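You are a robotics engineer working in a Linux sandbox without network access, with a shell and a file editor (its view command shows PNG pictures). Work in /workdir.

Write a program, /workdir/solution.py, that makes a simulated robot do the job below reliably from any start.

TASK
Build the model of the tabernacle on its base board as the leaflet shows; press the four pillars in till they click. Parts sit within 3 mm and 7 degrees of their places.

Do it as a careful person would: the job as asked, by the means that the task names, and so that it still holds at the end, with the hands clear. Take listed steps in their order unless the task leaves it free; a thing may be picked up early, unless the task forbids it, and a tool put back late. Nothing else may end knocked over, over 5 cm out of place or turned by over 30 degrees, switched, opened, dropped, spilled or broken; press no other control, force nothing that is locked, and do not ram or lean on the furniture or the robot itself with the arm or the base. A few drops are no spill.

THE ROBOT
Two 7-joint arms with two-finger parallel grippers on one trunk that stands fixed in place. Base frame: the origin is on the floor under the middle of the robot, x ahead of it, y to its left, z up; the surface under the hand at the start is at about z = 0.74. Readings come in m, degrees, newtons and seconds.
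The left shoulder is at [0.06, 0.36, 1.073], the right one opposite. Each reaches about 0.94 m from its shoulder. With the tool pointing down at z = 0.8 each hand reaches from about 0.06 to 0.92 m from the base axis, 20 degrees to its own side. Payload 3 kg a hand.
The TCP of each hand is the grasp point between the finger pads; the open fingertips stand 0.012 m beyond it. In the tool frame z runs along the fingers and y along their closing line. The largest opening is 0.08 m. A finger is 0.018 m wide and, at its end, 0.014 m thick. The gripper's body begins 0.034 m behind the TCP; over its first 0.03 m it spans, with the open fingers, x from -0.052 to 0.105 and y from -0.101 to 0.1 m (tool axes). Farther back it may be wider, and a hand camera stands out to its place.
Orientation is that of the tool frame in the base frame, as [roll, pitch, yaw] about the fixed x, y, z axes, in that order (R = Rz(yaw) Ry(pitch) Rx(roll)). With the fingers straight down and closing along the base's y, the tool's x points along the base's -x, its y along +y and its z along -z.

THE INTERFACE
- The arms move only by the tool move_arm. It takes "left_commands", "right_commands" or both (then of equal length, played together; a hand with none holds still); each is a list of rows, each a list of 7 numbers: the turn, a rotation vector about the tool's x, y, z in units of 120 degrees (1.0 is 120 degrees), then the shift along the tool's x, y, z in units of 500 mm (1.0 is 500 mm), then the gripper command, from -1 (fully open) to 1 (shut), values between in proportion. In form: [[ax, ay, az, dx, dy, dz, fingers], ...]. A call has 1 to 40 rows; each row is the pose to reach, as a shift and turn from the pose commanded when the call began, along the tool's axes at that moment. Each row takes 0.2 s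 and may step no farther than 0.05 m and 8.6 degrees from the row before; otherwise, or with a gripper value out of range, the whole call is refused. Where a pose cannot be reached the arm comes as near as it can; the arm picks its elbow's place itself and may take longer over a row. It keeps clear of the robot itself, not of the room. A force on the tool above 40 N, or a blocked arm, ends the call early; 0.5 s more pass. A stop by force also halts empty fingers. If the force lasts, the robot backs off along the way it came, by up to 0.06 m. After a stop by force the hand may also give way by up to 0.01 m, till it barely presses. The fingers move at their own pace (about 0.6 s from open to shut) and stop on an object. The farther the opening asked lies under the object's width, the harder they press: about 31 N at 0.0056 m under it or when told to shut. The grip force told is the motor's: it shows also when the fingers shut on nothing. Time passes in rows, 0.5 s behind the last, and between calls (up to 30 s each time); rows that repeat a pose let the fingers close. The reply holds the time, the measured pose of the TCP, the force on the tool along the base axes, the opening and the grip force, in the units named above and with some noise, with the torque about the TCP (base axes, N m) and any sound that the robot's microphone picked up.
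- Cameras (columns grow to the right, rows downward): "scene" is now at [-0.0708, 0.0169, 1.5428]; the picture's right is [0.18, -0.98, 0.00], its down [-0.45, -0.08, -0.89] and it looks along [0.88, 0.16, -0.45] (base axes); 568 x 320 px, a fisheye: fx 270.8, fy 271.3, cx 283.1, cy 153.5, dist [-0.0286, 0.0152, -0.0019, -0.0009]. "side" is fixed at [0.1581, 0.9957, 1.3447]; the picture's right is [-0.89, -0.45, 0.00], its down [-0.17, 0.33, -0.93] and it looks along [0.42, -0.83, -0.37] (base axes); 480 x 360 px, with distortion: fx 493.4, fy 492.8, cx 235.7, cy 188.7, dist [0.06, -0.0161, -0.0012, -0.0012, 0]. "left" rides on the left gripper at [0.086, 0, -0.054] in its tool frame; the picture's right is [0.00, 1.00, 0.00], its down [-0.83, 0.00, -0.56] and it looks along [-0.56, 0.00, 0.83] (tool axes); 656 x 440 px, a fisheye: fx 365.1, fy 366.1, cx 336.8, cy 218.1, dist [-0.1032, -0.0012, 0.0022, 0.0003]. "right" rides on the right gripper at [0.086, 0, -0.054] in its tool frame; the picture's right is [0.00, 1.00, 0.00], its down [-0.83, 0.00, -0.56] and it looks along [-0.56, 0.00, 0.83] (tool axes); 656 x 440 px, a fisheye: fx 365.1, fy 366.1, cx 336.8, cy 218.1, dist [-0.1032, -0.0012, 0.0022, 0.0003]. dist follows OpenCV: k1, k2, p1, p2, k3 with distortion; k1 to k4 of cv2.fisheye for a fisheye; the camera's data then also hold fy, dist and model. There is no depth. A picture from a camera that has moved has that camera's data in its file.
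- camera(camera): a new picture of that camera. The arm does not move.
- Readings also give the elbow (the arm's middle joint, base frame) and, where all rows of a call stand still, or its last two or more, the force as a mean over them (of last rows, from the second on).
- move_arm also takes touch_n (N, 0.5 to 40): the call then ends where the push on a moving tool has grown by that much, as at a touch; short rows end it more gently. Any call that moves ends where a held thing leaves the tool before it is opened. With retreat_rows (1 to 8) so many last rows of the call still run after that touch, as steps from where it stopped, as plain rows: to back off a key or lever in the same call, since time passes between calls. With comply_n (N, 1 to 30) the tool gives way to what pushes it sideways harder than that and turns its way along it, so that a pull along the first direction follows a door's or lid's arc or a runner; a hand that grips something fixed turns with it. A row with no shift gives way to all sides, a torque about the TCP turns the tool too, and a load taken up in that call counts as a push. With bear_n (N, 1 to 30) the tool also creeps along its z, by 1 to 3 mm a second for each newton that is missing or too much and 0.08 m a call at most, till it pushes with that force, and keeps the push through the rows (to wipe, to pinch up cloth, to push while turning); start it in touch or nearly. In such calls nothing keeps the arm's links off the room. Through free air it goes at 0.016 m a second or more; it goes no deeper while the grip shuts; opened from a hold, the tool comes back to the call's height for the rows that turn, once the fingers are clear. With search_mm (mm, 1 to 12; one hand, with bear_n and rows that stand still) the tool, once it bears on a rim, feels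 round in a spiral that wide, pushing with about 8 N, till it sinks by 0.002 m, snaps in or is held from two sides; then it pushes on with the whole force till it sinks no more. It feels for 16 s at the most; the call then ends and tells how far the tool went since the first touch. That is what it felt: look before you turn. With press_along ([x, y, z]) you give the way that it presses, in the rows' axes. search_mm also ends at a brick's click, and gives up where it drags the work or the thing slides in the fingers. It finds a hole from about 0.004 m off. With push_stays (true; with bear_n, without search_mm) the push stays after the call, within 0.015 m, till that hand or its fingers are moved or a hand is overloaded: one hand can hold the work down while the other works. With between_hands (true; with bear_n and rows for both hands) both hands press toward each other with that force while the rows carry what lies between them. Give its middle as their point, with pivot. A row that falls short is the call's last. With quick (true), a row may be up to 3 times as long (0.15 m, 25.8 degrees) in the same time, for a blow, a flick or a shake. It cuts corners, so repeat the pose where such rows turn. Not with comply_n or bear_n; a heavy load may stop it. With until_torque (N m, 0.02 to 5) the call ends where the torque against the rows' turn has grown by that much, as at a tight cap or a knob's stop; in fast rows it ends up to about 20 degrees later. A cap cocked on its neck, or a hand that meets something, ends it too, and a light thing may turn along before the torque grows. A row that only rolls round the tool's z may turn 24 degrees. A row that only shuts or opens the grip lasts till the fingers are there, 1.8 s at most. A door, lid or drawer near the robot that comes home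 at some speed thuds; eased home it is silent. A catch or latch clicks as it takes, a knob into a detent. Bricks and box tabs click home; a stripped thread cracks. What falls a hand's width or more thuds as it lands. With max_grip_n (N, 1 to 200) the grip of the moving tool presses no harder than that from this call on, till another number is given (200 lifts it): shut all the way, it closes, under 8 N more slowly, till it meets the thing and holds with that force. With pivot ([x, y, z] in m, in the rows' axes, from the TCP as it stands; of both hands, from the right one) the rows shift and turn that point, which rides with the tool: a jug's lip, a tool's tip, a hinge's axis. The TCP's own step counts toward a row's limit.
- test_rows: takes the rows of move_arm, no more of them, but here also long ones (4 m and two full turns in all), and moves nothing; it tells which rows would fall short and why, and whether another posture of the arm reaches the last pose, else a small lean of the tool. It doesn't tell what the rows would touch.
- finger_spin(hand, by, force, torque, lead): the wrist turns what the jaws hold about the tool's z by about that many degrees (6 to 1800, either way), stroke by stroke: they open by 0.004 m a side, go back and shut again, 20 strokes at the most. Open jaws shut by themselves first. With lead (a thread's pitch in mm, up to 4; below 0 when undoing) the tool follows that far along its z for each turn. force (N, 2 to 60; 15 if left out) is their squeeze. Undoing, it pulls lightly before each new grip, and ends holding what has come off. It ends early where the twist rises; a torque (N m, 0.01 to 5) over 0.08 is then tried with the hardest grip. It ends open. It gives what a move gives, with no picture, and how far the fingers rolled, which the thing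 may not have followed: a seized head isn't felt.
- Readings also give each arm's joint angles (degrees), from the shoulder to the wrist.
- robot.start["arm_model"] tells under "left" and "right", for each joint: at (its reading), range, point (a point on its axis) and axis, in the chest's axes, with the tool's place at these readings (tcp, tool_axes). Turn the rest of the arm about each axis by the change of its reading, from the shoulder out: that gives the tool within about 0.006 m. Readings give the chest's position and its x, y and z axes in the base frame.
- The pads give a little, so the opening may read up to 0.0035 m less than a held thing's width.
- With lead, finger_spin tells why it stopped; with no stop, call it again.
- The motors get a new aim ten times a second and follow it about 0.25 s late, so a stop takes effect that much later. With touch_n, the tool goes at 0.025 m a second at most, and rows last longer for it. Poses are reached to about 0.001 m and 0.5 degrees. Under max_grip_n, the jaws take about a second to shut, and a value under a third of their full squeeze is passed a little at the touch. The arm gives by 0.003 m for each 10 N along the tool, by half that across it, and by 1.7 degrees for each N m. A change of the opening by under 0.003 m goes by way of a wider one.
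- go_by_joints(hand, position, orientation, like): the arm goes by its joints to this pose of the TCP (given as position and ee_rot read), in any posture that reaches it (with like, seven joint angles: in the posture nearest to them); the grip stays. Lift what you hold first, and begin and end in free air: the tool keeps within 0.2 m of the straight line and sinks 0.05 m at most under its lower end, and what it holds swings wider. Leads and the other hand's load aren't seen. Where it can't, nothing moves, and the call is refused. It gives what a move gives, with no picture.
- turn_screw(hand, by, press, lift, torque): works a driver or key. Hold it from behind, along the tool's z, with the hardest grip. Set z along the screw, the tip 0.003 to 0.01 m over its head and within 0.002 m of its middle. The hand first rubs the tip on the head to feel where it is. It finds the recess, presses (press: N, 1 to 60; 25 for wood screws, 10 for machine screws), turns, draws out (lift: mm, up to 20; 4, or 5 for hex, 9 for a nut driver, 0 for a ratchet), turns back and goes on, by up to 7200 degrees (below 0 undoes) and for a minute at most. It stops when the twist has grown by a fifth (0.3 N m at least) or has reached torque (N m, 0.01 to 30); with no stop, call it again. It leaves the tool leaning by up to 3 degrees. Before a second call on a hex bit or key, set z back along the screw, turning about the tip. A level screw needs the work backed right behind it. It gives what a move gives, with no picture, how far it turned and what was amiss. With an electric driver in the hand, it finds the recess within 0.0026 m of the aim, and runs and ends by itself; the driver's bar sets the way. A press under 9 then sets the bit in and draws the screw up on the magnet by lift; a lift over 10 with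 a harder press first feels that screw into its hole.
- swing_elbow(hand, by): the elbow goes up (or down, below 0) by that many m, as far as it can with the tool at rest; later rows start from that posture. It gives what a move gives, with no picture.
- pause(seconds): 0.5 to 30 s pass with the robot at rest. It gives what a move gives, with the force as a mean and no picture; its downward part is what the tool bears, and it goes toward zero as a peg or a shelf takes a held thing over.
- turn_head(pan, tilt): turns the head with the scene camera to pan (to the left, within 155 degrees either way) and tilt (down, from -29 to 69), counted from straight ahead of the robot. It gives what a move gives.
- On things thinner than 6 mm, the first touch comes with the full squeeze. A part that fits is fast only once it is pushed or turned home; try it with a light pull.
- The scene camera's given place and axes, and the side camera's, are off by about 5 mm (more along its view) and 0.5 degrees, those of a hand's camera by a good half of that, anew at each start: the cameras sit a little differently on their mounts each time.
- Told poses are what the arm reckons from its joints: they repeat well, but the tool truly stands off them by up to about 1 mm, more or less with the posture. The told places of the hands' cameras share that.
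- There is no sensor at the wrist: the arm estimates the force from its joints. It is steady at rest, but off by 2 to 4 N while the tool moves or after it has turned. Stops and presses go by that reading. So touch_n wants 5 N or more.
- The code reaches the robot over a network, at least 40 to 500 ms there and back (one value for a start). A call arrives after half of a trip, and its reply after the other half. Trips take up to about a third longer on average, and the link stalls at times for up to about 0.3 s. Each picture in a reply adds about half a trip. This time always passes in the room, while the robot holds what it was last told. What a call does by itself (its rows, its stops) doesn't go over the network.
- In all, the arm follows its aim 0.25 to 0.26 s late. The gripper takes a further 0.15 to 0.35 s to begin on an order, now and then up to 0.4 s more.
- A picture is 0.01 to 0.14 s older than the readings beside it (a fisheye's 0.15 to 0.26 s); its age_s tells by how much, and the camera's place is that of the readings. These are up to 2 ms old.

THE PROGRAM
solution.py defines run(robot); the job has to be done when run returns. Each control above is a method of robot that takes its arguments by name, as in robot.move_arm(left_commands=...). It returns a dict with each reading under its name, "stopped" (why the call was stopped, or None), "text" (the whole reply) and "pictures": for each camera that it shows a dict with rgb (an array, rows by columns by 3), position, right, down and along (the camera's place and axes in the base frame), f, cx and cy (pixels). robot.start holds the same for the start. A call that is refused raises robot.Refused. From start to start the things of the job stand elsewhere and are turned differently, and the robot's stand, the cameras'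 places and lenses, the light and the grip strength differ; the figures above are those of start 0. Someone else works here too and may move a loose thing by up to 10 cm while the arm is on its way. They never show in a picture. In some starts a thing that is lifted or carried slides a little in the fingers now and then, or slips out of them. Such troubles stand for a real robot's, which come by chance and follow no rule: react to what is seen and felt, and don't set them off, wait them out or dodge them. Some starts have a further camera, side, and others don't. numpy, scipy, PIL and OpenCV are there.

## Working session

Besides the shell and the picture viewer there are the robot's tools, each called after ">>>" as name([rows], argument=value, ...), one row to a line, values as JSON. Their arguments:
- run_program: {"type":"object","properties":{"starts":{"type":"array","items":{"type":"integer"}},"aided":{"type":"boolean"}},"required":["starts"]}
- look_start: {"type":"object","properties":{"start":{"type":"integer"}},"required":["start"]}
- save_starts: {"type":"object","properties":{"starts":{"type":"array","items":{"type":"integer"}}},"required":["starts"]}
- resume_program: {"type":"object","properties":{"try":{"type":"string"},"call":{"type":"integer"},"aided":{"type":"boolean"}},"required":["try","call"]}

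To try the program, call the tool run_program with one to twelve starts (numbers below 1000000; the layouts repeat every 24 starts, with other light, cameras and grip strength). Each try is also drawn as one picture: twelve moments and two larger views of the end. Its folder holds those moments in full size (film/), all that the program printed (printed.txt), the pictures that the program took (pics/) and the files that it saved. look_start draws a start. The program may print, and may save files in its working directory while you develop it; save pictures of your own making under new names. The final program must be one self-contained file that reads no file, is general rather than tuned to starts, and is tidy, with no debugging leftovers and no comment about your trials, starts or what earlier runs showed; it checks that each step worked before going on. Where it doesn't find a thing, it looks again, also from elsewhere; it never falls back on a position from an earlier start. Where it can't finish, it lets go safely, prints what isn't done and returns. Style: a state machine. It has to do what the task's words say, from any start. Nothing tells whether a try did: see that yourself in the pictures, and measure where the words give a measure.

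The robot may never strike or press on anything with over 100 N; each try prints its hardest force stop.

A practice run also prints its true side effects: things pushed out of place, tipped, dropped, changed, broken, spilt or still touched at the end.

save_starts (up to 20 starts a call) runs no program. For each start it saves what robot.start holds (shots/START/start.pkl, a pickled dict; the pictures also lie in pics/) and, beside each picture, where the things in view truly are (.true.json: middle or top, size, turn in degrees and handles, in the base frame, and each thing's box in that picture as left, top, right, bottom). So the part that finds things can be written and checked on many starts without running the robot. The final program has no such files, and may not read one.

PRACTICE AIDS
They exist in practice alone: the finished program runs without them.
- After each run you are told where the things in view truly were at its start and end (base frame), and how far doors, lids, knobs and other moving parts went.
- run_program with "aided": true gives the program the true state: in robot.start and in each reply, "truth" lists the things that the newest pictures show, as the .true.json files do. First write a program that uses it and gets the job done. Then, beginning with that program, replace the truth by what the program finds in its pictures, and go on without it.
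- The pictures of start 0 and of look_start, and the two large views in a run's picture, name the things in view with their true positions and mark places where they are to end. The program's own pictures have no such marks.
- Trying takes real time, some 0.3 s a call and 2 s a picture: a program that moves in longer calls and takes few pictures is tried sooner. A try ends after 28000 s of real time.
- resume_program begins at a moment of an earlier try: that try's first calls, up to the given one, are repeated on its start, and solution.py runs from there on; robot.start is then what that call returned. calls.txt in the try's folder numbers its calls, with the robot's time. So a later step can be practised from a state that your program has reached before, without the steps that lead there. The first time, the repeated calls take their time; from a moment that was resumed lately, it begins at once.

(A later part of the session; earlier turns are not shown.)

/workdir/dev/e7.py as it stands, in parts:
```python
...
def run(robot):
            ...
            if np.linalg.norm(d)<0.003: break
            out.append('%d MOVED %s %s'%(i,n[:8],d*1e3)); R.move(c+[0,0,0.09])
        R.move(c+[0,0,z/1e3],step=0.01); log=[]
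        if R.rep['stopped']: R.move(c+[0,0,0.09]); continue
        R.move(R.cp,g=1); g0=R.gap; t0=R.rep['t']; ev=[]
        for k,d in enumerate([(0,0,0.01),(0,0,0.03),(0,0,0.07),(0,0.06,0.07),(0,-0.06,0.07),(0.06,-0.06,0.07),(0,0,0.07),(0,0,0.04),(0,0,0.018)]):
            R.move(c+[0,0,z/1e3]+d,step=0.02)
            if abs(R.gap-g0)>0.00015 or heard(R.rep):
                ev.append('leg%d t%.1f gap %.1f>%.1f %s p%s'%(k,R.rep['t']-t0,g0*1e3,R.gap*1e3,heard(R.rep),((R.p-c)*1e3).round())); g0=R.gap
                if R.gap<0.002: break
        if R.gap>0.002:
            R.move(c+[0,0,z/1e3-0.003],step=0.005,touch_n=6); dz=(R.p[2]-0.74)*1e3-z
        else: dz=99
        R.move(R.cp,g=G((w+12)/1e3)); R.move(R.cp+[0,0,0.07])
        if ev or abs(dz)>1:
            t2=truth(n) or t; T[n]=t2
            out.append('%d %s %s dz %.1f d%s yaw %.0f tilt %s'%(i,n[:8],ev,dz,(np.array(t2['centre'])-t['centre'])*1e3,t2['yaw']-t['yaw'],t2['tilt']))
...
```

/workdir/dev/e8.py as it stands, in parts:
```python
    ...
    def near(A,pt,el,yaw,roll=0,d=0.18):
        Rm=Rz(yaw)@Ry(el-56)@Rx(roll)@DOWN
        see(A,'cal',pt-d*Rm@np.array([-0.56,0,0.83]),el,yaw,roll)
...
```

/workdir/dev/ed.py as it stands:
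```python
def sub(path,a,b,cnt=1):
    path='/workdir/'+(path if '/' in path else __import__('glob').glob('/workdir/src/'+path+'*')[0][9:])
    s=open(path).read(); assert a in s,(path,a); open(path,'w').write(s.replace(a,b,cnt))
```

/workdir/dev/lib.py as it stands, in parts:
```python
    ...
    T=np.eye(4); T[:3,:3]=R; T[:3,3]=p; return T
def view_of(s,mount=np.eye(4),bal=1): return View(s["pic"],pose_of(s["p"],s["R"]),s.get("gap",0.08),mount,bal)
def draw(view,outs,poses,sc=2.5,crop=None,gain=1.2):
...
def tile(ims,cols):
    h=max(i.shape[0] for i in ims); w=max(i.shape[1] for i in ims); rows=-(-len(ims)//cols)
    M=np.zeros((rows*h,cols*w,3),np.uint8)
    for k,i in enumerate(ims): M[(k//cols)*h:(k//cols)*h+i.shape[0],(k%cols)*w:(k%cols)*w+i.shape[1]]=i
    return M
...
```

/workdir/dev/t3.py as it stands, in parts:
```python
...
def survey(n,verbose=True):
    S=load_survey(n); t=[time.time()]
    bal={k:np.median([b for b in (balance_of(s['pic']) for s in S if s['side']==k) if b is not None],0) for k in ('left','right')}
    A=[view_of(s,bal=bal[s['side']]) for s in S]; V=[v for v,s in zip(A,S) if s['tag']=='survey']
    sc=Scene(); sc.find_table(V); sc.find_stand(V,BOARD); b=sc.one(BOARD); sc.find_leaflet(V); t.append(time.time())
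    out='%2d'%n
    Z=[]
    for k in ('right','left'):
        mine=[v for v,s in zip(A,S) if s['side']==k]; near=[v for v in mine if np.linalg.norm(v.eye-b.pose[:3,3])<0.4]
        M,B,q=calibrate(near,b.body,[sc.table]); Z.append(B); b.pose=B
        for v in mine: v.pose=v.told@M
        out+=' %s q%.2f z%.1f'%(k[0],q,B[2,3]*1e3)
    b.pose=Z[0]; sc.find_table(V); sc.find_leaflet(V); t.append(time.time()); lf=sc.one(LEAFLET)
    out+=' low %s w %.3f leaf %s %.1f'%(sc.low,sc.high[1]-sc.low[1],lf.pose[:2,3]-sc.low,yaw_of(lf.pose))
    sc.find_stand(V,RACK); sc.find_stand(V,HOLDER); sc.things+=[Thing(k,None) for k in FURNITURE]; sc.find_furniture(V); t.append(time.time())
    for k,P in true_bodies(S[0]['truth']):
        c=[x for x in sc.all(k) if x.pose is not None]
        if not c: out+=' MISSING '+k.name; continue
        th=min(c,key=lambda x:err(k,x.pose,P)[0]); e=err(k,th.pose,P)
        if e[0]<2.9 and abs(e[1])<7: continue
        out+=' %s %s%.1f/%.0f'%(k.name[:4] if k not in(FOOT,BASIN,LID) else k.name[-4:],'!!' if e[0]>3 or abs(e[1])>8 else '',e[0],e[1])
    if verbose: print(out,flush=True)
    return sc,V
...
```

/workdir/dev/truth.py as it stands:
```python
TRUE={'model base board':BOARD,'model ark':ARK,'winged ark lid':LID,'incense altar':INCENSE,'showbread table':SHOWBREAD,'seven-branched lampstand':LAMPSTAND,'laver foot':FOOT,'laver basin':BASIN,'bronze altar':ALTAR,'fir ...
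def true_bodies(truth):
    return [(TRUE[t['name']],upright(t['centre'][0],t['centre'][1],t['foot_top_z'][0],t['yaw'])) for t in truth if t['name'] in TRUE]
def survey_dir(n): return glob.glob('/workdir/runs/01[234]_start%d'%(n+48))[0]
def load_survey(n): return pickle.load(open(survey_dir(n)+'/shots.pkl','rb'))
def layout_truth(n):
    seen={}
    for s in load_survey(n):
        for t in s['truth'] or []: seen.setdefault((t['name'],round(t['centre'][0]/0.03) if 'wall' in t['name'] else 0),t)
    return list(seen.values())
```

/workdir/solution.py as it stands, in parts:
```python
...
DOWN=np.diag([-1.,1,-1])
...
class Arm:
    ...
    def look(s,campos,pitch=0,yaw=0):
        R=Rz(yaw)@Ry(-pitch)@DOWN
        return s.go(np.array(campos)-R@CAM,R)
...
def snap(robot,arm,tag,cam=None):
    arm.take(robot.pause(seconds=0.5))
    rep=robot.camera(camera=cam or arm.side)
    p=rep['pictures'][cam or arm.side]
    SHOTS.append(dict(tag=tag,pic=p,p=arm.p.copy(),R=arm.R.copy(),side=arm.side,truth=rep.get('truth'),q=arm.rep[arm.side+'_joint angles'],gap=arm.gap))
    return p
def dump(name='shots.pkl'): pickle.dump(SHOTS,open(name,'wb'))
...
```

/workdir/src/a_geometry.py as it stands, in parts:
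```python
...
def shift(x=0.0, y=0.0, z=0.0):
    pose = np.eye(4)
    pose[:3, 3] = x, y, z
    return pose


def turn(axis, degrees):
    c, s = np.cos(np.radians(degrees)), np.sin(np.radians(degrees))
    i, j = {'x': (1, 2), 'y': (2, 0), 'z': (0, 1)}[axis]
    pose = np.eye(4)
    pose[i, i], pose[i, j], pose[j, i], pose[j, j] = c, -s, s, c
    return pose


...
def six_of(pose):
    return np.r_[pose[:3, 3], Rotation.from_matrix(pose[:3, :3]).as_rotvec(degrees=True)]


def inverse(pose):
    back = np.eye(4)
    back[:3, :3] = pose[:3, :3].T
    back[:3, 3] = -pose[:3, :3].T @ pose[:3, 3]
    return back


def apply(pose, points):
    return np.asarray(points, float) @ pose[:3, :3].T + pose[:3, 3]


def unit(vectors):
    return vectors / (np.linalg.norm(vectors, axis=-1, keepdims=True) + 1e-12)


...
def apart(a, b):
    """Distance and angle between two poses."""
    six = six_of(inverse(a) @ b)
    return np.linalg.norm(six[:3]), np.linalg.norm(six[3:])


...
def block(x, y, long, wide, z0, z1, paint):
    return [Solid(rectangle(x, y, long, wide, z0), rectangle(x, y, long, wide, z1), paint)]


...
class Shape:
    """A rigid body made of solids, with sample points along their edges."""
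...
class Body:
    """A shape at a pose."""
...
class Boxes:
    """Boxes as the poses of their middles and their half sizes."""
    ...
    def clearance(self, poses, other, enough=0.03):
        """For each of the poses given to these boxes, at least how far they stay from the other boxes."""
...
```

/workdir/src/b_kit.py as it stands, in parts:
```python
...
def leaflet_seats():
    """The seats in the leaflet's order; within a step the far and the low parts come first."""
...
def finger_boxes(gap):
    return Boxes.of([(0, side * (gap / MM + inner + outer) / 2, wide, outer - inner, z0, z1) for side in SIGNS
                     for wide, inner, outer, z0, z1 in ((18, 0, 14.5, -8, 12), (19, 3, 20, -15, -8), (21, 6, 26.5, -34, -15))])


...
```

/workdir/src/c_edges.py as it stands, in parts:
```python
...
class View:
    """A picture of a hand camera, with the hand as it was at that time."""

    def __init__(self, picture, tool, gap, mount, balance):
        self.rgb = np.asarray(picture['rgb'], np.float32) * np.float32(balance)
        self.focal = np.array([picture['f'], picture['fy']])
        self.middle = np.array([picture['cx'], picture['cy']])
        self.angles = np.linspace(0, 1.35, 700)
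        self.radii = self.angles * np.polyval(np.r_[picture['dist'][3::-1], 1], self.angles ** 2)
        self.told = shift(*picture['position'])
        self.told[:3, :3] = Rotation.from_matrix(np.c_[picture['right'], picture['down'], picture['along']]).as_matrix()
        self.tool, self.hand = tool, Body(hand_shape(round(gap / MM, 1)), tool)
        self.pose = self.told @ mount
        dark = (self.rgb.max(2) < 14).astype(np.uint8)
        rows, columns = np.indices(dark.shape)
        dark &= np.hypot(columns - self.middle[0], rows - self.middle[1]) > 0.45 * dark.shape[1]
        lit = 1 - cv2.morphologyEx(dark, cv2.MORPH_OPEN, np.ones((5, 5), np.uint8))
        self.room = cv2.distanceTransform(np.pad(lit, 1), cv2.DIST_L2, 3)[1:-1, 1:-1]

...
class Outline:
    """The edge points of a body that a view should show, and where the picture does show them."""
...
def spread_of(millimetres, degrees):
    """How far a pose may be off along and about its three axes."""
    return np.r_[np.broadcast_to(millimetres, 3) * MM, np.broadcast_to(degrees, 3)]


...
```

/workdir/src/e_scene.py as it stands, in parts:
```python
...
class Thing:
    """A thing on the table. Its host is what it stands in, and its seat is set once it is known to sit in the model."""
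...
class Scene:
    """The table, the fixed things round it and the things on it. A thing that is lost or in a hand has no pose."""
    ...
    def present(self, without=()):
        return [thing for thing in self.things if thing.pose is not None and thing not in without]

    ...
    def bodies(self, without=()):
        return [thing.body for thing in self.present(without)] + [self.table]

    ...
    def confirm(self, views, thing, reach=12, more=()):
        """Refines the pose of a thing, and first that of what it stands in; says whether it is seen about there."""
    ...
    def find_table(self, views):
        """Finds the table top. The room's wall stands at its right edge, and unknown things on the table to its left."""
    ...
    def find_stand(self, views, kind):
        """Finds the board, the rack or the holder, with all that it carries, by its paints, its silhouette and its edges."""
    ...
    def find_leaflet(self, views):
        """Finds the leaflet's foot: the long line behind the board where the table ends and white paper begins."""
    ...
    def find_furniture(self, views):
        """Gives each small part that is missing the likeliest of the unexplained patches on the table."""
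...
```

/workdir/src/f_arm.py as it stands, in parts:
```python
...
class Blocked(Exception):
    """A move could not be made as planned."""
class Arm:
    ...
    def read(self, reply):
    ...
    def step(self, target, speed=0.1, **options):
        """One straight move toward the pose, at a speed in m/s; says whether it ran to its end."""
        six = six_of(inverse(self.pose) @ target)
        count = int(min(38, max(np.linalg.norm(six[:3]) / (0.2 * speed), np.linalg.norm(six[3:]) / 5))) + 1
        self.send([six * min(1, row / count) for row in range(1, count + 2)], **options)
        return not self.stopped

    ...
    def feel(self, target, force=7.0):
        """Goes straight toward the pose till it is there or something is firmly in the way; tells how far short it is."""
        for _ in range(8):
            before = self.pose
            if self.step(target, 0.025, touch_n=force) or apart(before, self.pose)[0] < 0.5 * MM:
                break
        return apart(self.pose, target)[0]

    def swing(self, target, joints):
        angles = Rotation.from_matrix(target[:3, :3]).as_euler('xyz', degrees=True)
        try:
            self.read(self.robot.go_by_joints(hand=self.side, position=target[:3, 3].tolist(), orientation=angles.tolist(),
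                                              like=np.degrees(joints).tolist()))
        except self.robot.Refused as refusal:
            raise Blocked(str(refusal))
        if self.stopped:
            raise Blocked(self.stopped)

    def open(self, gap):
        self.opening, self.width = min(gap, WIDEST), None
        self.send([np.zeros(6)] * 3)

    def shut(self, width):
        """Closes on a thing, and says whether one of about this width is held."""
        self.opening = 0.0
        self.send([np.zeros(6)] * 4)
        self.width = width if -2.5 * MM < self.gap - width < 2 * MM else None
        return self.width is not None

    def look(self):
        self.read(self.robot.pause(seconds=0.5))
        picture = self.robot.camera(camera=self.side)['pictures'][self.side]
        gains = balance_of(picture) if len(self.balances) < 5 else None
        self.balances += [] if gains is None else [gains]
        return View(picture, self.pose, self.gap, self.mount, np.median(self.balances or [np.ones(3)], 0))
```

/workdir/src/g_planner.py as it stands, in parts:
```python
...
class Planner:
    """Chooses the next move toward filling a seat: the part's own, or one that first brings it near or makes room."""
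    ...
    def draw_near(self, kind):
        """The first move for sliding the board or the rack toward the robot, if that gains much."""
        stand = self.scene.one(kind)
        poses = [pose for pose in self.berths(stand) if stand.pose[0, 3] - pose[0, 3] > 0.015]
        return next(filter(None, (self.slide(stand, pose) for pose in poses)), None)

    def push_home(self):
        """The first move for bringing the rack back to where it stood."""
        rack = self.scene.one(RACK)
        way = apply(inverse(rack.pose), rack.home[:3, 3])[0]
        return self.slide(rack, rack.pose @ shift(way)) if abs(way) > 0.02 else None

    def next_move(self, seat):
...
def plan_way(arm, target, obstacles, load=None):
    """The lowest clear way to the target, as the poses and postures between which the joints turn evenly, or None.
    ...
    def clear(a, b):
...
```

```bash
cd /workdir; export OMP_NUM_THREADS=1 OPENBLAS_NUM_THREADS=1
python3 - <<'E'
import sys; sys.path.insert(0,'dev')
from ed import sub
sub('b',"for u in (-45, -12, 30) for v in SIGNS]","for u in (-31, -12, 30) for v in SIGNS]")
sub('f',"self.rest = shift(0.38, -0.40 * self.kinematics.inward, 1.07) @ DOWN","self.rest = shift(0.40, -0.35 * self.kinematics.inward, 1.07) @ DOWN")
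sub('f',"""        self.opening, self.width = WIDEST, None
""","""        self.opening, self.width, self.sounds = WIDEST, None, set()
""")
sub('f',"""        self.heard = ' '.join(line for line in reply.get('text', '').splitlines() if line.startswith('heard'))
""","""        heard = ' '.join(line for line in reply.get('text', '').splitlines() if line.startswith('heard'))
        self.sounds |= {sound for sound in ('snap', 'click', 'pop', 'thud') if sound in heard}
""")
sub('f',"""            if self.step(target, 0.025, touch_n=force) or apart(before, self.pose)[0] < 0.5 * MM:""","""            if self.step(target, speed, touch_n=force) or apart(before, self.pose)[0] < 0.5 * MM:""")
sub('f',"def feel(self, target, force=7.0):","def feel(self, target, force=7.0, speed=0.012):")
E
cat > src/h_builder.py <<'E'


# ---------------------------------------------------------------- the state machine

FIRM = spread_of((0.8, 0.5, 0.5), (0.6, 1.5, 1.0))
SLIPPED = spread_of((5, 0.6, 5), (1.0, 10, 2.0))
FEELING_ROUND = [(0, 0), (0, 0)] + [(r * np.cos(a), r * np.sin(a)) for r in (0.9, 1.7) for a in np.radians([0, 180, 90, 270])]


def viewpoint(point, distance, elevation, yaw, roll=0):
    """The tool's pose at which its camera looks at the point from that far, that steeply and that way."""
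    tool = turn('z', yaw) @ turn('y', elevation - 90 + CAMERA_SLANT) @ turn('x', roll) @ DOWN
    sight = apply(tool @ turn('y', -CAMERA_SLANT), UP)
    return shift(*point - distance * sight - apply(tool, CAMERA_AT)) @ tool


class State(enum.Enum):
    SURVEY = 'survey'
    CALIBRATE = 'calibrate'
    INVENTORY = 'inventory'
    CHOOSE = 'choose'
    SEARCH = 'search'
    APPROACH = 'approach'
    GRASP = 'grasp'
    SLIDE = 'slide'
    CARRY = 'carry'
    ALIGN = 'align'
    INSERT = 'insert'
    PRESS = 'press'
    RELEASE = 'release'
    CHECK = 'check'
    RECOVER = 'recover'
    INSPECT = 'inspect'
    FINISH = 'finish'


class Builder:
    """Each state is a method that does its step, checks it and returns the next state."""

    def __init__(self, robot):
        self.arms = self.right, self.left = Arm(robot, 'right'), Arm(robot, 'left')
        self.scene, self.seats, self.views = Scene(), leaflet_seats(), []
        self.planner = Planner(self.scene, self.arms)
        self.preparations = {4: BOARD, 5: RACK}
        self.move = self.held = self.sought = None
        self.attempts = self.setbacks = 0

    def run(self):
        state = State.SURVEY
        while state is not State.FINISH and self.setbacks < 25:
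            try:
                state = getattr(self, state.value)()
            except Dropped:
                state = self.setback(f'the {self.move.thing.kind.name} left the hand', State.RECOVER)
            except Blocked as reason:
                state = self.setback(f'a move ended early: {reason}', State.RECOVER)
        self.finish()

    def setback(self, what, state):
        print(what)
        self.setbacks += 1
        return state

    # ---- getting about

    def travel(self, arm, target, load=None):
        """Takes an arm to a pose by a clear way, with the other arm at rest; says whether there is such a way."""
        way = plan_way(arm, target, self.scene.obstacles(), load)
        if way is None:
            return False
        other = self.left if arm is self.right else self.right
        if target is not arm.rest and apart(other.pose, other.rest)[0] > 0.02 and not self.travel(other, other.rest):
            return False
        for pose, joints in way:
            if max(np.divide(apart(arm.pose, pose), (2 * MM, 1))) > 1:
                arm.swing(pose, joints)
        return True

    def look_from(self, arm, tools):
        """A view from the first of the poses that the arm can safely reach, as a list; empty if there is none."""
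        hand, obstacles = HAND + finger_boxes(WIDEST), self.scene.obstacles()
        for tool in tools:
            if hand.clearance(tool, obstacles)[0] > 0.012 and self.travel(arm, tool):
                return [arm.look()]
        return []

    def look_down(self, arm, x, y):
        return self.look_from(arm, [viewpoint(np.array([x - back, y, TABLE_TOP]), 0.3, 90, 180) for back in (0, 0.03, 0.06, 0.1)])

    def look_ahead(self, arm, x, y):
        return self.look_from(arm, [viewpoint(np.array([x, y, TABLE_TOP]), 0.33, 65, 0)])

    def hover(self, tool, load=None):
        """The pose over this one from which the hand and its load can leave or arrive sideways."""
        boxes = finger_boxes(self.move.opening) + load if load else Boxes.of([(0, 0, 18, self.move.opening / MM, 0, 12)])
        tools = np.array([shift(z=rise) @ tool for rise in np.arange(0.015, 0.2, 0.005)])
        return tools[np.argmax(boxes.clearance(tools, self.scene.obstacles()) > 0.012)]

    # ---- getting to know the scene

    def survey(self):
        """Looks over the table and finds it, the board and the leaflet."""
        scene = self.scene
        self.views = self.look_ahead(self.left, 0.64, 0.08) + self.look_ahead(self.right, 0.64, -0.15)
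        self.views += self.look_ahead(self.right, 0.64, -0.36)
        if not scene.find_table(self.views):
            return self.setback('the table is not found', State.FINISH)
        (front, right), left = scene.low, scene.high[1]
        for arm, x, y in ((self.right, 0.27, right + 0.19), (self.right, 0.15, right + 0.43), (self.left, 0.29, left - 0.06),
                          (self.left, 0.13, left - 0.08)):
            self.views += self.look_down(arm, front + x, y)
        if not (scene.find_table(self.views) and scene.find_stand(self.views, BOARD) and scene.find_leaflet(self.views)):
            return self.setback('the board or the leaflet is not found', State.SURVEY)
        return State.CALIBRATE

    def calibrate(self):
        """Finds how each camera sits on its hand, from views of the board from many sides."""
        board = self.scene.one(BOARD)
        for arm, aside, angles in (
                (self.left, 0.1, ((85, 150, 0), (50, 60, 0), (35, 0, 0), (56, 0, -25), (56, -80, 0))),
                (self.right, -0.02, ((85, 150, 0), (56, 80, 0), (35, 0, 0), (56, 0, 25), (56, 0, -25), (75, 0, 0), (56, -80, 0)))):
            point = board.pose[:3, 3] + (-0.015, aside, BOARD_TOP * MM)
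            views = [view for view in self.views if view.side == arm.side and np.linalg.norm(view.eye - point) < 0.4]
            for angle in angles:
                views += self.look_from(arm, [viewpoint(point + (-back, 0, 0), distance, *angle)
                                              for back in (0, 0.04, 0.08) for distance in (0.18, 0.2, 0.22, 0.25)])
            mount, pose, quality = calibrate(views, board.body, [self.scene.table])
            if quality < 0.65:
                return self.setback(f'the {arm.side} camera does not see the board as expected', State.SURVEY)
            arm.mount, board.pose = mount, pose
            for view in self.views:
                view.pose = view.told @ mount if view.side == arm.side else view.pose
        return State.INVENTORY

    def inventory(self):
        """Finds the rack, the holder and the small parts."""
        scene = self.scene
        scene.find_table(self.views)
        scene.find_leaflet(self.views)
        if not all(scene.find_stand(self.views, kind) for kind in (RACK, HOLDER)):
            return self.setback('the rack or the holder is not found', State.SURVEY)
        scene.things += [Thing(kind, None) for kind in FURNITURE if not scene.all(kind)]
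        scene.find_furniture(self.views)
        scene.unknown = Boxes.of([])
        for thing in scene.present():
            thing.home = thing.pose
        return State.CHOOSE

    def search(self):
        """Looks for a thing that is not where it was thought to be: round that place, and then all over the table."""
        scene, (thing, near) = self.scene, self.sought
        if thing.kind not in LOADS:
            thing.pose = None
        scene.unknown = Boxes.of([(*near[:2] / MM, 260, 260, 0, scene.top / MM + 100 * thing.kind.height / 0.08)])
        (front, right), left, views = scene.low, scene.high[1], []
        for x, y in (near[:2], (front + 0.1, right + 0.2), (front + 0.1, left - 0.4), (front + 0.1, left - 0.15)):
            arm = self.left if y > 0 else self.right
            views += self.look_down(arm, x, np.clip(y, right + 0.14, left)) + self.look_ahead(arm, x, np.clip(y, right + 0.14, left))
            if thing.kind in LOADS:
                before = thing.pose
                if views and scene.find_stand(views, thing.kind):
                    thing.home = thing.pose @ inverse(before) @ thing.home
                    break
            elif views:
                scene.find_furniture(views)
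                if thing.pose is not None:
                    break
        else:
            return self.setback(f'the {thing.kind.name} is not found', State.FINISH)
        scene.unknown = Boxes.of([])
        return State.CHOOSE

    def seek(self, thing, near):
        self.sought = thing, near
        return State.SEARCH

    # ---- one move of one thing

    def open_seats(self):
        return [seat for seat in self.seats if all(thing.seat is not seat for thing in self.scene.things)]

    def choose(self):
        """Picks the next move."""
        scene, seats = self.scene, self.open_seats()
        for thing in scene.things:
            if thing.pose is None:
                return self.seek(thing, scene.one(BOARD).pose[:3, 3])
        self.move, self.attempts = None, 0
        if not seats:
            self.move = self.planner.push_home()
            return State.APPROACH if self.move else State.INSPECT
        if seats[0].step in self.preparations:
            self.move = self.planner.draw_near(self.preparations[seats[0].step])
        if not self.move:
            self.preparations.pop(seats[0].step, None)
            moves = (self.planner.next_move(seat) for seat in seats if seat.step == seats[0].step)
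            self.move = next(filter(None, moves), None)
        return State.APPROACH if self.move else self.setback(f'no way is found to fit the {seats[0].kind.name}', State.FINISH)

    def approach(self):
        """Goes over the thing and sees that it is still there."""
        arm, thing = self.move.arm, self.move.thing
        if not self.travel(arm, self.hover(thing.pose @ self.move.grip)):
            raise Blocked('no clear way to the thing')
        arm.open(self.move.opening)
        before = thing.pose
        if not self.scene.confirm([arm.look()], thing):
            return self.setback(f'the {thing.kind.name} is not where it was', self.seek(thing.root, before[:3, 3]))
        distance, angle = apart(before, thing.pose)
        self.move.shift = (self.move.goal.pose - before)[:3, 3]
        return State.CHOOSE if distance > 5 * MM or angle > 10 else State.GRASP

    def grasp(self):
        """Lowers the open fingers round the thing, centres them by a close view and shuts them."""
        move, arm, thing = self.move, self.move.arm, self.move.thing
        tool = thing.pose @ move.grip
        arm.move(shift(z=arm.pose[2, 3] - tool[2, 3]) @ tool)
        arm.move(tool, 0.05)
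        if not self.scene.confirm([arm.look()], thing, 6):
            arm.move(self.hover(tool))
            return self.setback(f'the {thing.kind.name} is not between the fingers', self.seek(thing.root, tool[:3, 3]))
        arm.move(thing.pose @ move.grip, 0.02, 0.4 * MM)
        if thing.kind is not RACK and not arm.shut(move.width):
            arm.open(move.opening)
            arm.move(self.hover(tool))
            return self.setback(f'the grip on the {thing.kind.name} is not as it should be', State.CHOOSE)
        if move.slides:
            return State.SLIDE
        self.held, thing.pose, thing.host, thing.seat = inverse(move.grip), None, None, None
        return State.CARRY

    def slide(self):
        """Slides a stand over the table, lets go of it and sees where it has come to."""
        move, arm, stand = self.move, self.move.arm, self.move.thing.root
        start = arm.pose
        try:
            arm.move(shift(*move.shift) @ start, 0.03)
        finally:
            self.scene.move(stand, shift(*(arm.pose - start)[:2, 3]) @ stand.pose)
        if stand is move.thing and stand.kind is RACK:
            arm.move(shift(*-0.005 * unit(move.shift)) @ arm.pose)
        arm.open(move.width + RELEASE)
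        arm.move(self.hover(arm.pose))
        if not self.scene.confirm([arm.look()], stand, 16):
            return self.seek(stand, stand.pose[:3, 3])
        self.preparations = {step: kind for step, kind in self.preparations.items()
                             if kind is not stand.kind or step > min([seat.step for seat in self.open_seats()], default=9)}
        return State.CHOOSE

    def load(self):
        return self.move.thing.kind.boxes.at(self.held)

    def aim(self, above=0.0, aside=(0, 0)):
        """The tool's pose that has the held thing so high over its goal and so many mm beside it."""
        return shift(*np.multiply(aside, MM), above) @ self.move.goal.pose @ inverse(self.held)

    def sight_load(self, view):
        """Finds how the thing lies in the hand, and where its goal's host is."""
        host, body = self.move.goal.host, Body(self.move.thing.kind.shape, view.tool @ self.held)
        if host and not self.scene.confirm([view], host, 6, [body]):
            return False
        others = self.scene.bodies()
        fit = Fit([view], body, others, FIRM, 4, view.tool)
        if fit.quality < 0.7:
            fit = max(fit, Fit([view], body, others, SLIPPED, 20, view.tool), key=lambda fit: fit.quality - 0.01 * np.abs(fit.six[:3] / MM).max() ** 0.5)
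        self.held = inverse(view.tool) @ fit.pose
        return fit.quality > 0.25

    def carry(self):
        """Lifts the thing and brings it over its goal."""
        arm = self.move.arm
        arm.move(self.hover(arm.pose, self.load()), 0.06)
        if not self.travel(arm, self.hover(self.aim(), self.load()), self.load()):
            raise Blocked('no clear way to the goal')
        self.sight_load(arm.look())
        return State.ALIGN

    def align(self):
        """Lowers the thing to just over its goal and sets it true there by sight."""
        arm, seat = self.move.arm, self.move.goal.seat
        above = 3 * MM + (seat.depth if seat else 0)
        for _ in range(3):
            arm.move(self.aim(max(above, (arm.pose @ self.held - self.move.goal.pose)[2, 3])), 0.05)
            arm.move(self.aim(above), 0.05, 0.3 * MM)
            self.sight_load(arm.look())
            distance, angle = apart(arm.pose @ self.held, shift(z=above) @ self.move.goal.pose)
            if distance < 1.2 * MM and angle < 2:
                break
        return State.INSERT

    def insert(self):
        """Feels the thing down, and checks by its depth that it has gone in."""
        move, arm, seat = self.move, self.move.arm, self.move.goal.seat
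        depth, aside = seat.depth if seat else 0.0, FEELING_ROUND[self.attempts % len(FEELING_ROUND)]
        arm.move(self.aim(depth + 2.5 * MM, aside), 0.02, 0.2 * MM)
        arm.sounds.clear()
        arm.feel(self.aim(-4 * MM, aside))
        height = (arm.pose @ self.held - move.goal.pose)[2, 3]
        if not seat or height < 0.4 * depth:
            return State.PRESS if move.thing.kind is PILLAR else State.RELEASE
        self.attempts += 1
        if self.attempts >= len(FEELING_ROUND):
            raise Blocked(f'the {move.thing.kind.name} does not go in')
        arm.move(shift(z=max(3 * MM, depth + 3 * MM - height)) @ arm.pose, 0.02)
        self.sight_load(arm.look())
        return State.ALIGN

    def press(self):
        """Presses a pillar home till it clicks."""
        arm = self.move.arm
        for force in (12, 18, 26):
            if arm.sounds & {'snap', 'click'}:
                break
            arm.feel(shift(z=-10 * MM) @ arm.pose, force)
        if arm.sounds & {'snap', 'click'}:
            return State.RELEASE
        self.attempts += 1
        arm.move(self.aim(self.move.goal.seat.depth + 3 * MM), 0.02)
        return self.setback('the pillar has not clicked', State.ALIGN)

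    def release(self):
        move, arm, thing = self.move, self.move.arm, self.move.thing
        arm.open(move.width + RELEASE)
        thing.pose, thing.host, self.held = move.goal.pose, move.goal.host, None
        arm.move(self.hover(arm.pose), 0.05)
        return State.CHECK

    def check(self):
        """Sees that the thing has stayed where it was put."""
        move, thing = self.move, self.move.thing
        if not self.scene.confirm([move.arm.look()], thing, 6):
            return self.setback(f'the {thing.kind.name} is not where it was put', self.seek(thing, thing.pose[:3, 3]))
        distance, angle = apart(thing.pose, move.goal.pose)
        if not move.goal.seat:
            thing.detours += 1
        elif distance < 2.5 * MM and angle < 6:
            thing.seat, thing.pose = move.goal.seat, move.goal.pose
        else:
            return self.setback(f'the {thing.kind.name} does not sit right', State.CHOOSE)
        return State.CHOOSE

    def recover(self):
        return State.FINISH

    def inspect(self):
        return State.FINISH

    def finish(self):
        for arm in self.arms:
            self.travel(arm, arm.rest)
        for seat in self.open_seats():
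            print(f'not done: the {seat.kind.name} of step {seat.step}')


def run(robot):
    Builder(robot).run()
E
python3 - <<'E'
import sys; sys.path.insert(0,'dev')
from ed import sub
sub('c',"def __init__(self, picture, tool, gap, mount, balance):\n        self.rgb = np.asarray","def __init__(self, side, picture, tool, gap, mount, balance):\n        self.side, self.rgb = side, np.asarray")
sub('f',"return View(picture,","return View(self.side, picture,")
sub('dev/lib.py','return View(s["pic"]','return View(s["side"],s["pic"]')
E
cat > dev/wrap.py <<'E'


# ======== dev wrapper ========
import pickle, time, traceback, io, sys
np.set_printoptions(precision=1, suppress=True, linewidth=200)
_LOG=open('log.txt','w'); _SHOTS=[]; _B=[]; _CALLS=[0]; _T=[0]; _TRUTH=[None]
_KINDS={k.name:k for k in (BOARD,RACK,HOLDER,LEAFLET,PILLAR)+FURNITURE+PANELS}
def log(*a): print(*a,file=_LOG,flush=True)
def _snap_scene(b):
    sc=b.scene; T=sc.things
    return dict(low=sc.low,high=sc.high,room=(sc.room.frames,sc.room.halves),things=[(t.kind.name,t.pose,T.index(t.host) if t.host else None,b.seats.index(t.seat) if t.seat else None,t.home,t.detours) for t in T],
        mounts=[a.mount for a in b.arms],bal=[list(a.balances) for a in b.arms],prep=list(b.preparations),held=b.held,open=[a.opening for a in b.arms],
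        move=b.move and dict(thing=T.index(b.move.thing),grip=b.move.grip,goal=b.move.goal.pose,side=b.move.arm.side))
class _Robot:
    def __init__(s,r): s._r=r; s.start=r.start; s.Refused=r.Refused
    def __getattr__(s,name):
        f=getattr(s._r,name)
        def g(**kw):
            _CALLS[0]+=1
            try: rep=f(**kw)
            except s.Refused as e: log('   REFUSED',name,e); raise
            _T[0]=rep.get('t',_T[0])
            if name=='camera':
                _TRUTH[0]=rep.get('truth'); b=_B[0]; a=[a for a in b.arms if a.side==kw['camera']][0]
                _SHOTS.append(dict(call=_CALLS[0],side=a.side,pic=rep['pictures'][a.side],p=a.pose[:3,3],R=a.pose[:3,:3],gap=a.gap,truth=rep.get('truth'),state=_snap_scene(b),tag=b._state))
                log('   pic',len(_SHOTS)-1,'call',_CALLS[0])
            heard=[l for l in rep.get('text','').splitlines() if l.startswith('heard')]
            if rep.get('stopped') or heard: log('   call',_CALLS[0],name,'stopped:',(rep.get('stopped') or '')[:90],*heard)
            return rep
        return g
_Fit=Fit
class Fit(_Fit):
    def __init__(s,views,body,others,spread,reach=8,frame=None):
        _Fit.__init__(s,views,body,others,spread,reach,frame)
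        name=[k for k,v in _KINDS.items() if v.shape is body.shape]
        log('   fit',name[0] if name else '?','hand' if frame is not None else '','r%d q%.2f'%(reach,s.quality),s.six[:3]*1e3,s.six[3:],'n%d'%sum(o.worth.sum() for o in s.outlines))
_locate=locate
def locate(*a):
    m=_locate(*a); log('   locate share %.2f'%m.share); return m
_cal=calibrate
def calibrate(*a):
    r=_cal(*a); log('   calibrate',len(a[0]),six_of(r[0])*[1e3,1e3,1e3,1,1,1],'z %.1f q %.2f'%(r[1][2,3]*1e3,r[2])); return r
_feel=Arm.feel
def _f(s,*a,**k):
    r=_feel(s,*a,**k); b=_B[0]
    if b.held is not None: log('   feel ->',(s.pose@b.held-b.move.goal.pose)[:3,3]*1e3,'F',s.force,'gap %.1f'%(s.gap*1e3))
    return r
Arm.feel=_f
_shut=Arm.shut
def _s(s,w):
    r=_shut(s,w); log('   shut %.1f for %.1f'%(s.gap*1e3,w*1e3)); return r
Arm.shut=_s
_CKPT={}
def _wrap(name):
    f=getattr(Builder,name)
    def g(s):
        s._state=name; t0=time.process_time()
        if name=='choose': _CKPT[_CALLS[0]]=_snap_scene(s)
        m=s.move
        log('%s call %d t %.0f'%(name.upper(),_CALLS[0],_T[0]))
        r=f(s)
        if name=='choose' and s.move:
            m=s.move; T=m.thing.pose@m.grip
            log('  => %s %s %s cost %.1f slant %.0f open %.0f/%.0f at %s to %s (%.0fs)'%(m.arm.side,m.thing.kind.name,'SLIDE' if m.slides else 'seat' if m.goal.seat else 'ASIDE',m.cost,np.degrees(np.arccos(min(1,-T[2,2]))),m.width*1e3,m.opening*1e3,m.thing.pose[:3,3]*1e3,m.goal.pose[:3,3]*1e3,time.process_time()-t0))
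        return r
    setattr(Builder,name,g)
for _st in State: _wrap(_st.value)
_setback=Builder.setback
def _sb(s,what,state): log('SETBACK',what); print('[%d]'%_CALLS[0],end=' '); return _setback(s,what,state)
Builder.setback=_sb
def _restore(b,d):
    sc=b.scene; sc.low,sc.high=d['low'],d['high']; sc.room=Boxes(*d['room']); sc.unknown=Boxes.of([])
    c=np.round(sc.room.frames[0,:3,3]*1e3,3); h=sc.room.halves[0]*1e3
    sc.table=Body(Shape(block(c[0],c[1],2*h[0],2*h[1],c[2]-h[2],c[2]+h[2],'table'),1.0),np.eye(4))
    sc.things[:]=[Thing(_KINDS[t[0]],t[1]) for t in d['things']]
    for t,(k,p,h,s,home,det) in zip(sc.things,d['things']):
        t.host=None if h is None else sc.things[h]; t.seat=None if s is None else b.seats[s]; t.home=home; t.detours=det
    for a,m,bal,o in zip(b.arms,d['mounts'],d['bal'],d['open']): a.mount,a.balances,a.opening=m,bal,o
    b.preparations={k:v for k,v in b.preparations.items() if k in d['prep']}
def run(robot):
    b=Builder(_Robot(robot)); _B.append(b); t0=time.time()
    if RESUME:
        import base64
        _CALLS[0]=RESUME[0]; _restore(b,pickle.loads(base64.b64decode(RESUME[1]))); b.survey=lambda: State.CHOOSE
    try: b.run()
    except Exception: print(traceback.format_exc()[-1500:]); log(traceback.format_exc())
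    finally:
        for s in _SHOTS: s['pic']=dict(s['pic'],rgb=cv2.imencode('.png',np.asarray(s['pic']['rgb']))[1])
        pickle.dump(dict(shots=_SHOTS,ckpt=_CKPT,end=_snap_scene(b)),open('dump.pkl','wb'))
        print('calls %d sim %.0f s real %.0f s open seats %d'%(_CALLS[0],_T[0],time.time()-t0,len(b.open_seats())))
E
cat > dev/build.py <<'E'
import sys,glob,pickle,base64
src=''.join(open(f).read() for f in sorted(glob.glob('/workdir/src/*.py')))
if len(sys.argv)>1:
    res=None
    if len(sys.argv)>3:
        d=pickle.load(open(glob.glob('/workdir/runs/%s*'%sys.argv[2])[0]+'/dump.pkl','rb'))['ckpt']; c=max(k for k in d if k<=int(sys.argv[3]))
        res=(c,base64.b64encode(pickle.dumps(d[c])).decode()); print('resume at call',c)
    src+='\nRESUME=%r\n'%(res,)+open('/workdir/dev/wrap.py').read()
open('/workdir/solution.py','w').write(src); compile(src,'s','exec')
E
python3 dev/build.py dev; df -h /workdir | tail -1; du -sh runs
```

```text
/dev/vda        252G  2.6G   79G   4% /
1.1G	runs
```

>>> run_program(starts=[4,12], aided=true)

```text
start 4: the program ran to its end; ended at 16 s after 12 calls; force stops 0; side effects: none; picture: runs/016_start4/film.png
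truly, at the start (base frame, m): model base board middle [0.756, -0.157, 0.755], turned -87.0 degrees; model ark middle [0.623, -0.259, 0.752], turned 168.0 degrees; winged ark lid middle [0.603, -0.118, 0.753], turned 15.0 degrees; incense altar middle [0.611, -0.163, 0.757], turned 75.0 degrees; showbread table middle [0.628, -0.008, 0.756], turned 56.0 degrees; seven-branched lampstand middle [0.705, -0.427, 0.764], turned -96.0 degrees; laver foot middle [0.545, 0.126, 0.753], turned 84.0 degrees; laver basin middle [0.842, -0.535, 0.749], turned -110.0 degrees; bronze altar middle [0.804, -0.385, 0.757], turned -13.0 degrees; fire grate middle [0.79, -0.523, 0.754], turned -98.0 degrees; end wall panel middle [0.677, 0.138, 0.783], turned -93.0 degrees; short wall panel middle [0.607, 0.142, 0.783], turned -93.0 degrees; short wall panel middle [0.712, 0.136, 0.783], turned -93.0 degrees; long wall panel middle [0.642, 0.14, 0.783], turned -93.0 degrees; long wall panel middle [0.747, 0.134, 0.783], turned -93.0 degrees; purple veil panel middle [0.782, 0.132, 0.78], turned -93.0 degrees
truly, at the end (base frame, m): model base board middle [0.756, -0.157, 0.755], turned -87.0 degrees; model ark middle [0.623, -0.259, 0.752], turned 168.0 degrees; winged ark lid middle [0.603, -0.118, 0.753], turned 15.0 degrees; incense altar middle [0.611, -0.163, 0.757], turned 75.0 degrees; showbread table middle [0.628, -0.008, 0.756], turned 56.0 degrees; seven-branched lampstand middle [0.705, -0.427, 0.764], turned -96.0 degrees; laver foot middle [0.545, 0.126, 0.753], turned 84.0 degrees; laver basin middle [0.842, -0.535, 0.749], turned -110.0 degrees; bronze altar middle [0.804, -0.385, 0.757], turned -13.0 degrees; fire grate middle [0.79, -0.523, 0.754], turned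 -98.0 degrees; end wall panel middle [0.677, 0.138, 0.783], turned -93.0 degrees; short wall panel middle [0.607, 0.142, 0.783], turned -93.0 degrees; short wall panel middle [0.712, 0.136, 0.783], turned -93.0 degrees; long wall panel middle [0.642, 0.14, 0.783], turned -93.0 degrees; long wall panel middle [0.747, 0.134, 0.783], turned -93.0 degrees; purple veil panel middle [0.782, 0.132, 0.78], turned -93.0 degrees
[11] the table is not found
not done: the bronze altar of step 2
not done: the laver foot of step 2
not done: the showbread table of step 2
not done: the incense altar of step 2
not done: the ark of step 2
not done: the lampstand of step 2
not done: the fire grate of step 3
not done: the laver basin of step 3
not done: the ark lid of step 3
not done: the pillar of step 4
not done: the pillar of step 4
not done: the pillar of step 4
not done: the pillar of step 4
not done: the short wall of step 5
not done: the long wall of step 5
not done: the end wall of step 5
not done: the short wall of step 5
not done: the long wall of step 5
not done: the red screen of step 6
not done: the purple veil of step 6
calls 12 sim 16 s real 11 s open seats 20

start 12: the program ran to its end; ended at 16 s after 12 calls; force stops 0; side effects: none; picture: runs/016_start12/film.png
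truly, at the start (base frame, m): model base board middle [0.744, -0.128, 0.755], turned -85.0 degrees; model ark middle [0.568, 0.087, 0.752], turned -70.0 degrees; winged ark lid middle [0.766, -0.421, 0.753], turned 134.0 degrees; incense altar middle [0.559, -0.097, 0.757], turned 55.0 degrees; showbread table middle [0.545, -0.029, 0.756], turned 8.0 degrees; seven-branched lampstand middle [0.835, -0.405, 0.764], turned 169.0 degrees; laver foot middle [0.584, 0.222, 0.753], turned 20.0 degrees; laver basin middle [0.815, -0.473, 0.749], turned 166.0 degrees; bronze altar middle [0.587, -0.203, 0.757], turned 141.0 degrees; fire grate middle [0.619, -0.401, 0.754], turned 71.0 degrees; end wall panel middle [0.719, 0.142, 0.783], turned -84.0 degrees; short wall panel middle [0.649, 0.135, 0.783], turned -84.0 degrees; short wall panel middle [0.754, 0.146, 0.783], turned -84.0 degrees; long wall panel middle [0.684, 0.139, 0.783], turned -84.0 degrees; long wall panel middle [0.789, 0.15, 0.783], turned -84.0 degrees; purple veil panel middle [0.823, 0.153, 0.78], turned -84.0 degrees
truly, at the end (base frame, m): model base board middle [0.744, -0.128, 0.755], turned -85.0 degrees; model ark middle [0.568, 0.087, 0.752], turned -70.0 degrees; winged ark lid middle [0.766, -0.421, 0.753], turned 134.0 degrees; incense altar middle [0.559, -0.097, 0.757], turned 55.0 degrees; showbread table middle [0.545, -0.029, 0.756], turned 8.0 degrees; seven-branched lampstand middle [0.835, -0.405, 0.764], turned 169.0 degrees; laver foot middle [0.584, 0.222, 0.753], turned 20.0 degrees; laver basin middle [0.815, -0.473, 0.749], turned 166.0 degrees; bronze altar middle [0.587, -0.203, 0.757], turned 141.0 degrees; fire grate middle [0.619, -0.401, 0.754], turned 71.0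 degrees; end wall panel middle [0.719, 0.142, 0.783], turned -84.0 degrees; short wall panel middle [0.649, 0.135, 0.783], turned -84.0 degrees; short wall panel middle [0.754, 0.146, 0.783], turned -84.0 degrees; long wall panel middle [0.684, 0.139, 0.783], turned -84.0 degrees; long wall panel middle [0.789, 0.15, 0.783], turned -84.0 degrees; purple veil panel middle [0.823, 0.153, 0.78], turned -84.0 degrees
[11] the table is not found
not done: the bronze altar of step 2
not done: the laver foot of step 2
not done: the showbread table of step 2
not done: the incense altar of step 2
not done: the ark of step 2
not done: the lampstand of step 2
not done: the fire grate of step 3
not done: the laver basin of step 3
not done: the ark lid of step 3
not done: the pillar of step 4
not done: the pillar of step 4
not done: the pillar of step 4
not done: the pillar of step 4
not done: the short wall of step 5
not done: the long wall of step 5
not done: the end wall of step 5
not done: the short wall of step 5
not done: the long wall of step 5
not done: the red screen of step 6
not done: the purple veil of step 6
calls 12 sim 16 s real 13 s open seats 20
```

```bash
cd /workdir; export OMP_NUM_THREADS=1 OPENBLAS_NUM_THREADS=1
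cat >> dev/lib.py <<'E'
KINDS={k.name:k for k in (BOARD,RACK,HOLDER,LEAFLET,PILLAR)+FURNITURE+PANELS}
_D={}
def load_dump(run):
    if run not in _D:
        d=pickle.load(open(glob.glob('/workdir/runs/%s*'%run)[0]+'/dump.pkl','rb'))
        for s in d['shots']: s['pic']['rgb']=cv2.imdecode(s['pic']['rgb'],1)
        _D[run]=d
    return _D[run]
def scene_of(d):
    sc=Scene(); seats=leaflet_seats()
    if d['low'] is None: return sc
    sc.low,sc.high=d['low'],d['high']; sc.room=Boxes(*d['room']); sc.unknown=Boxes.of([])
    c=sc.room.frames[0,:3,3]*1e3; h=sc.room.halves[0]*1e3
    sc.table=Body(Shape(block(c[0],c[1],2*h[0],2*h[1],c[2]-h[2],c[2]+h[2],'table'),1.0),np.eye(4))
    sc.things[:]=[Thing(KINDS[t[0]],t[1]) for t in d['things']]
    for t,(k,p,h,s,home,det) in zip(sc.things,d['things']):
        t.host=None if h is None else sc.things[h]; t.seat=None if s is None else seats[s]; t.home=home; t.detours=det
    return sc
def shot_view(run,i):
    D=load_dump(run); s=D['shots'][i]; k=0 if s['side']=='right' else 1
    return view_of(s,D['end']['mounts'][k],np.median(D['end']['bal'][k] or [np.ones(3)],0))
E
cat > dev/pics.py <<'E'
# pics.py run "indices" [cols] [scale] [o] : montage of dumped shots; o = overlay the model as known AFTER that shot
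import sys; sys.path.insert(0,'dev')
from lib import *
run=sys.argv[1]; D=load_dump(run); idx=list(eval(sys.argv[2]+',')); idx=[i for x in idx for i in (x if hasattr(x,'__iter__') else [x])]
cols=int(sys.argv[3]) if len(sys.argv)>3 else 3; sc_=float(sys.argv[4]) if len(sys.argv)>4 else 1; ims=[]
for i in idx:
    if i>=len(D['shots']): break
    v=shot_view(run,i); s=D['shots'][i]; outs=[];poses=[]
    if len(sys.argv)>5:
        st=s['state'] if sys.argv[5]=='b' else (D['shots'][i+1]['state'] if i+1<len(D['shots']) else D['end']); sc=scene_of(st); B=[t.body for t in sc.present() if t.kind is not LEAFLET]
        if st['held'] is not None: B.append(Body(sc.things[st['move']['thing']].kind.shape,v.tool@st['held']))
        for b in B: outs.append(Outline(v,b,[x for x in B if x is not b]+[v.hand,sc.table]).search(b.pose,2)); poses.append(b.pose)
    im=np.ascontiguousarray(draw(v,outs,poses,sc_)); cv2.putText(im,'%d %s c%d'%(i,s['tag'],s['call']),(5,18),0,0.6,(0,255,255),2); ims.append(im)
cv2.imwrite('v/m.png',tile(ims,cols))
E
cat runs/016_start4/log.txt; python3 dev/pics.py 016_start4 "range(3)"; python3 - <<'E'
import pickle;d=pickle.load(open('/workdir/runs/016_start4/dump.pkl','rb'));print(d['end']['low'],d['end']['high'])
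E
```

```text
SURVEY call 0 t 0
   pic 0 call 4
   pic 1 call 8
   pic 2 call 11
SETBACK the table is not found
FINISH call 11 t 13
[ 0.524 -0.59 ] [0.791 0.214]
```

View /workdir/v/m.png

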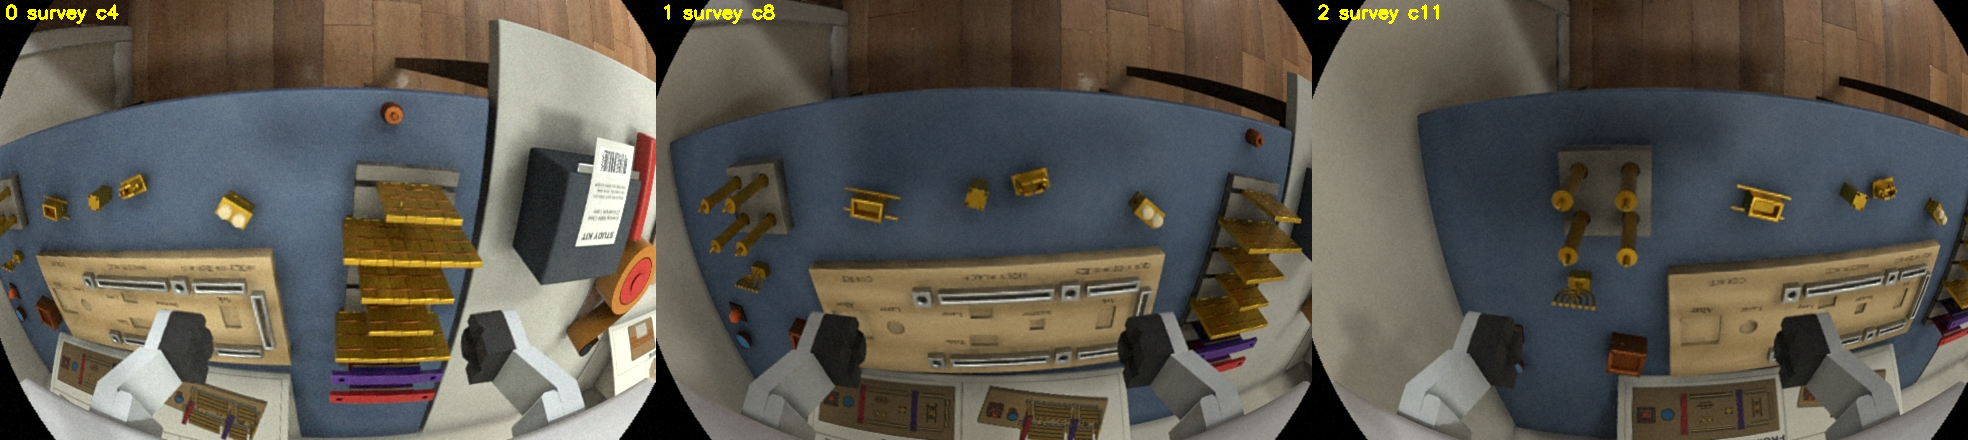

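```bash
cd /workdir; python3 - <<'E'
import sys; sys.path.insert(0,'dev')
from ed import sub
sub('e',"return bool(np.all(self.high - self.low > 0.3))","return bool(np.all(self.high - self.low > (0.15, 0.5)))")
sub('h',"""        for seat in self.open_seats():
            print(f'not done: the {seat.kind.name} of step {seat.step}')
""","""        if self.open_seats():
            print('not done:', ', '.join(seat.kind.name for seat in self.open_seats()))
""")
E
python3 dev/build.py dev
```

```text
(no output)
```

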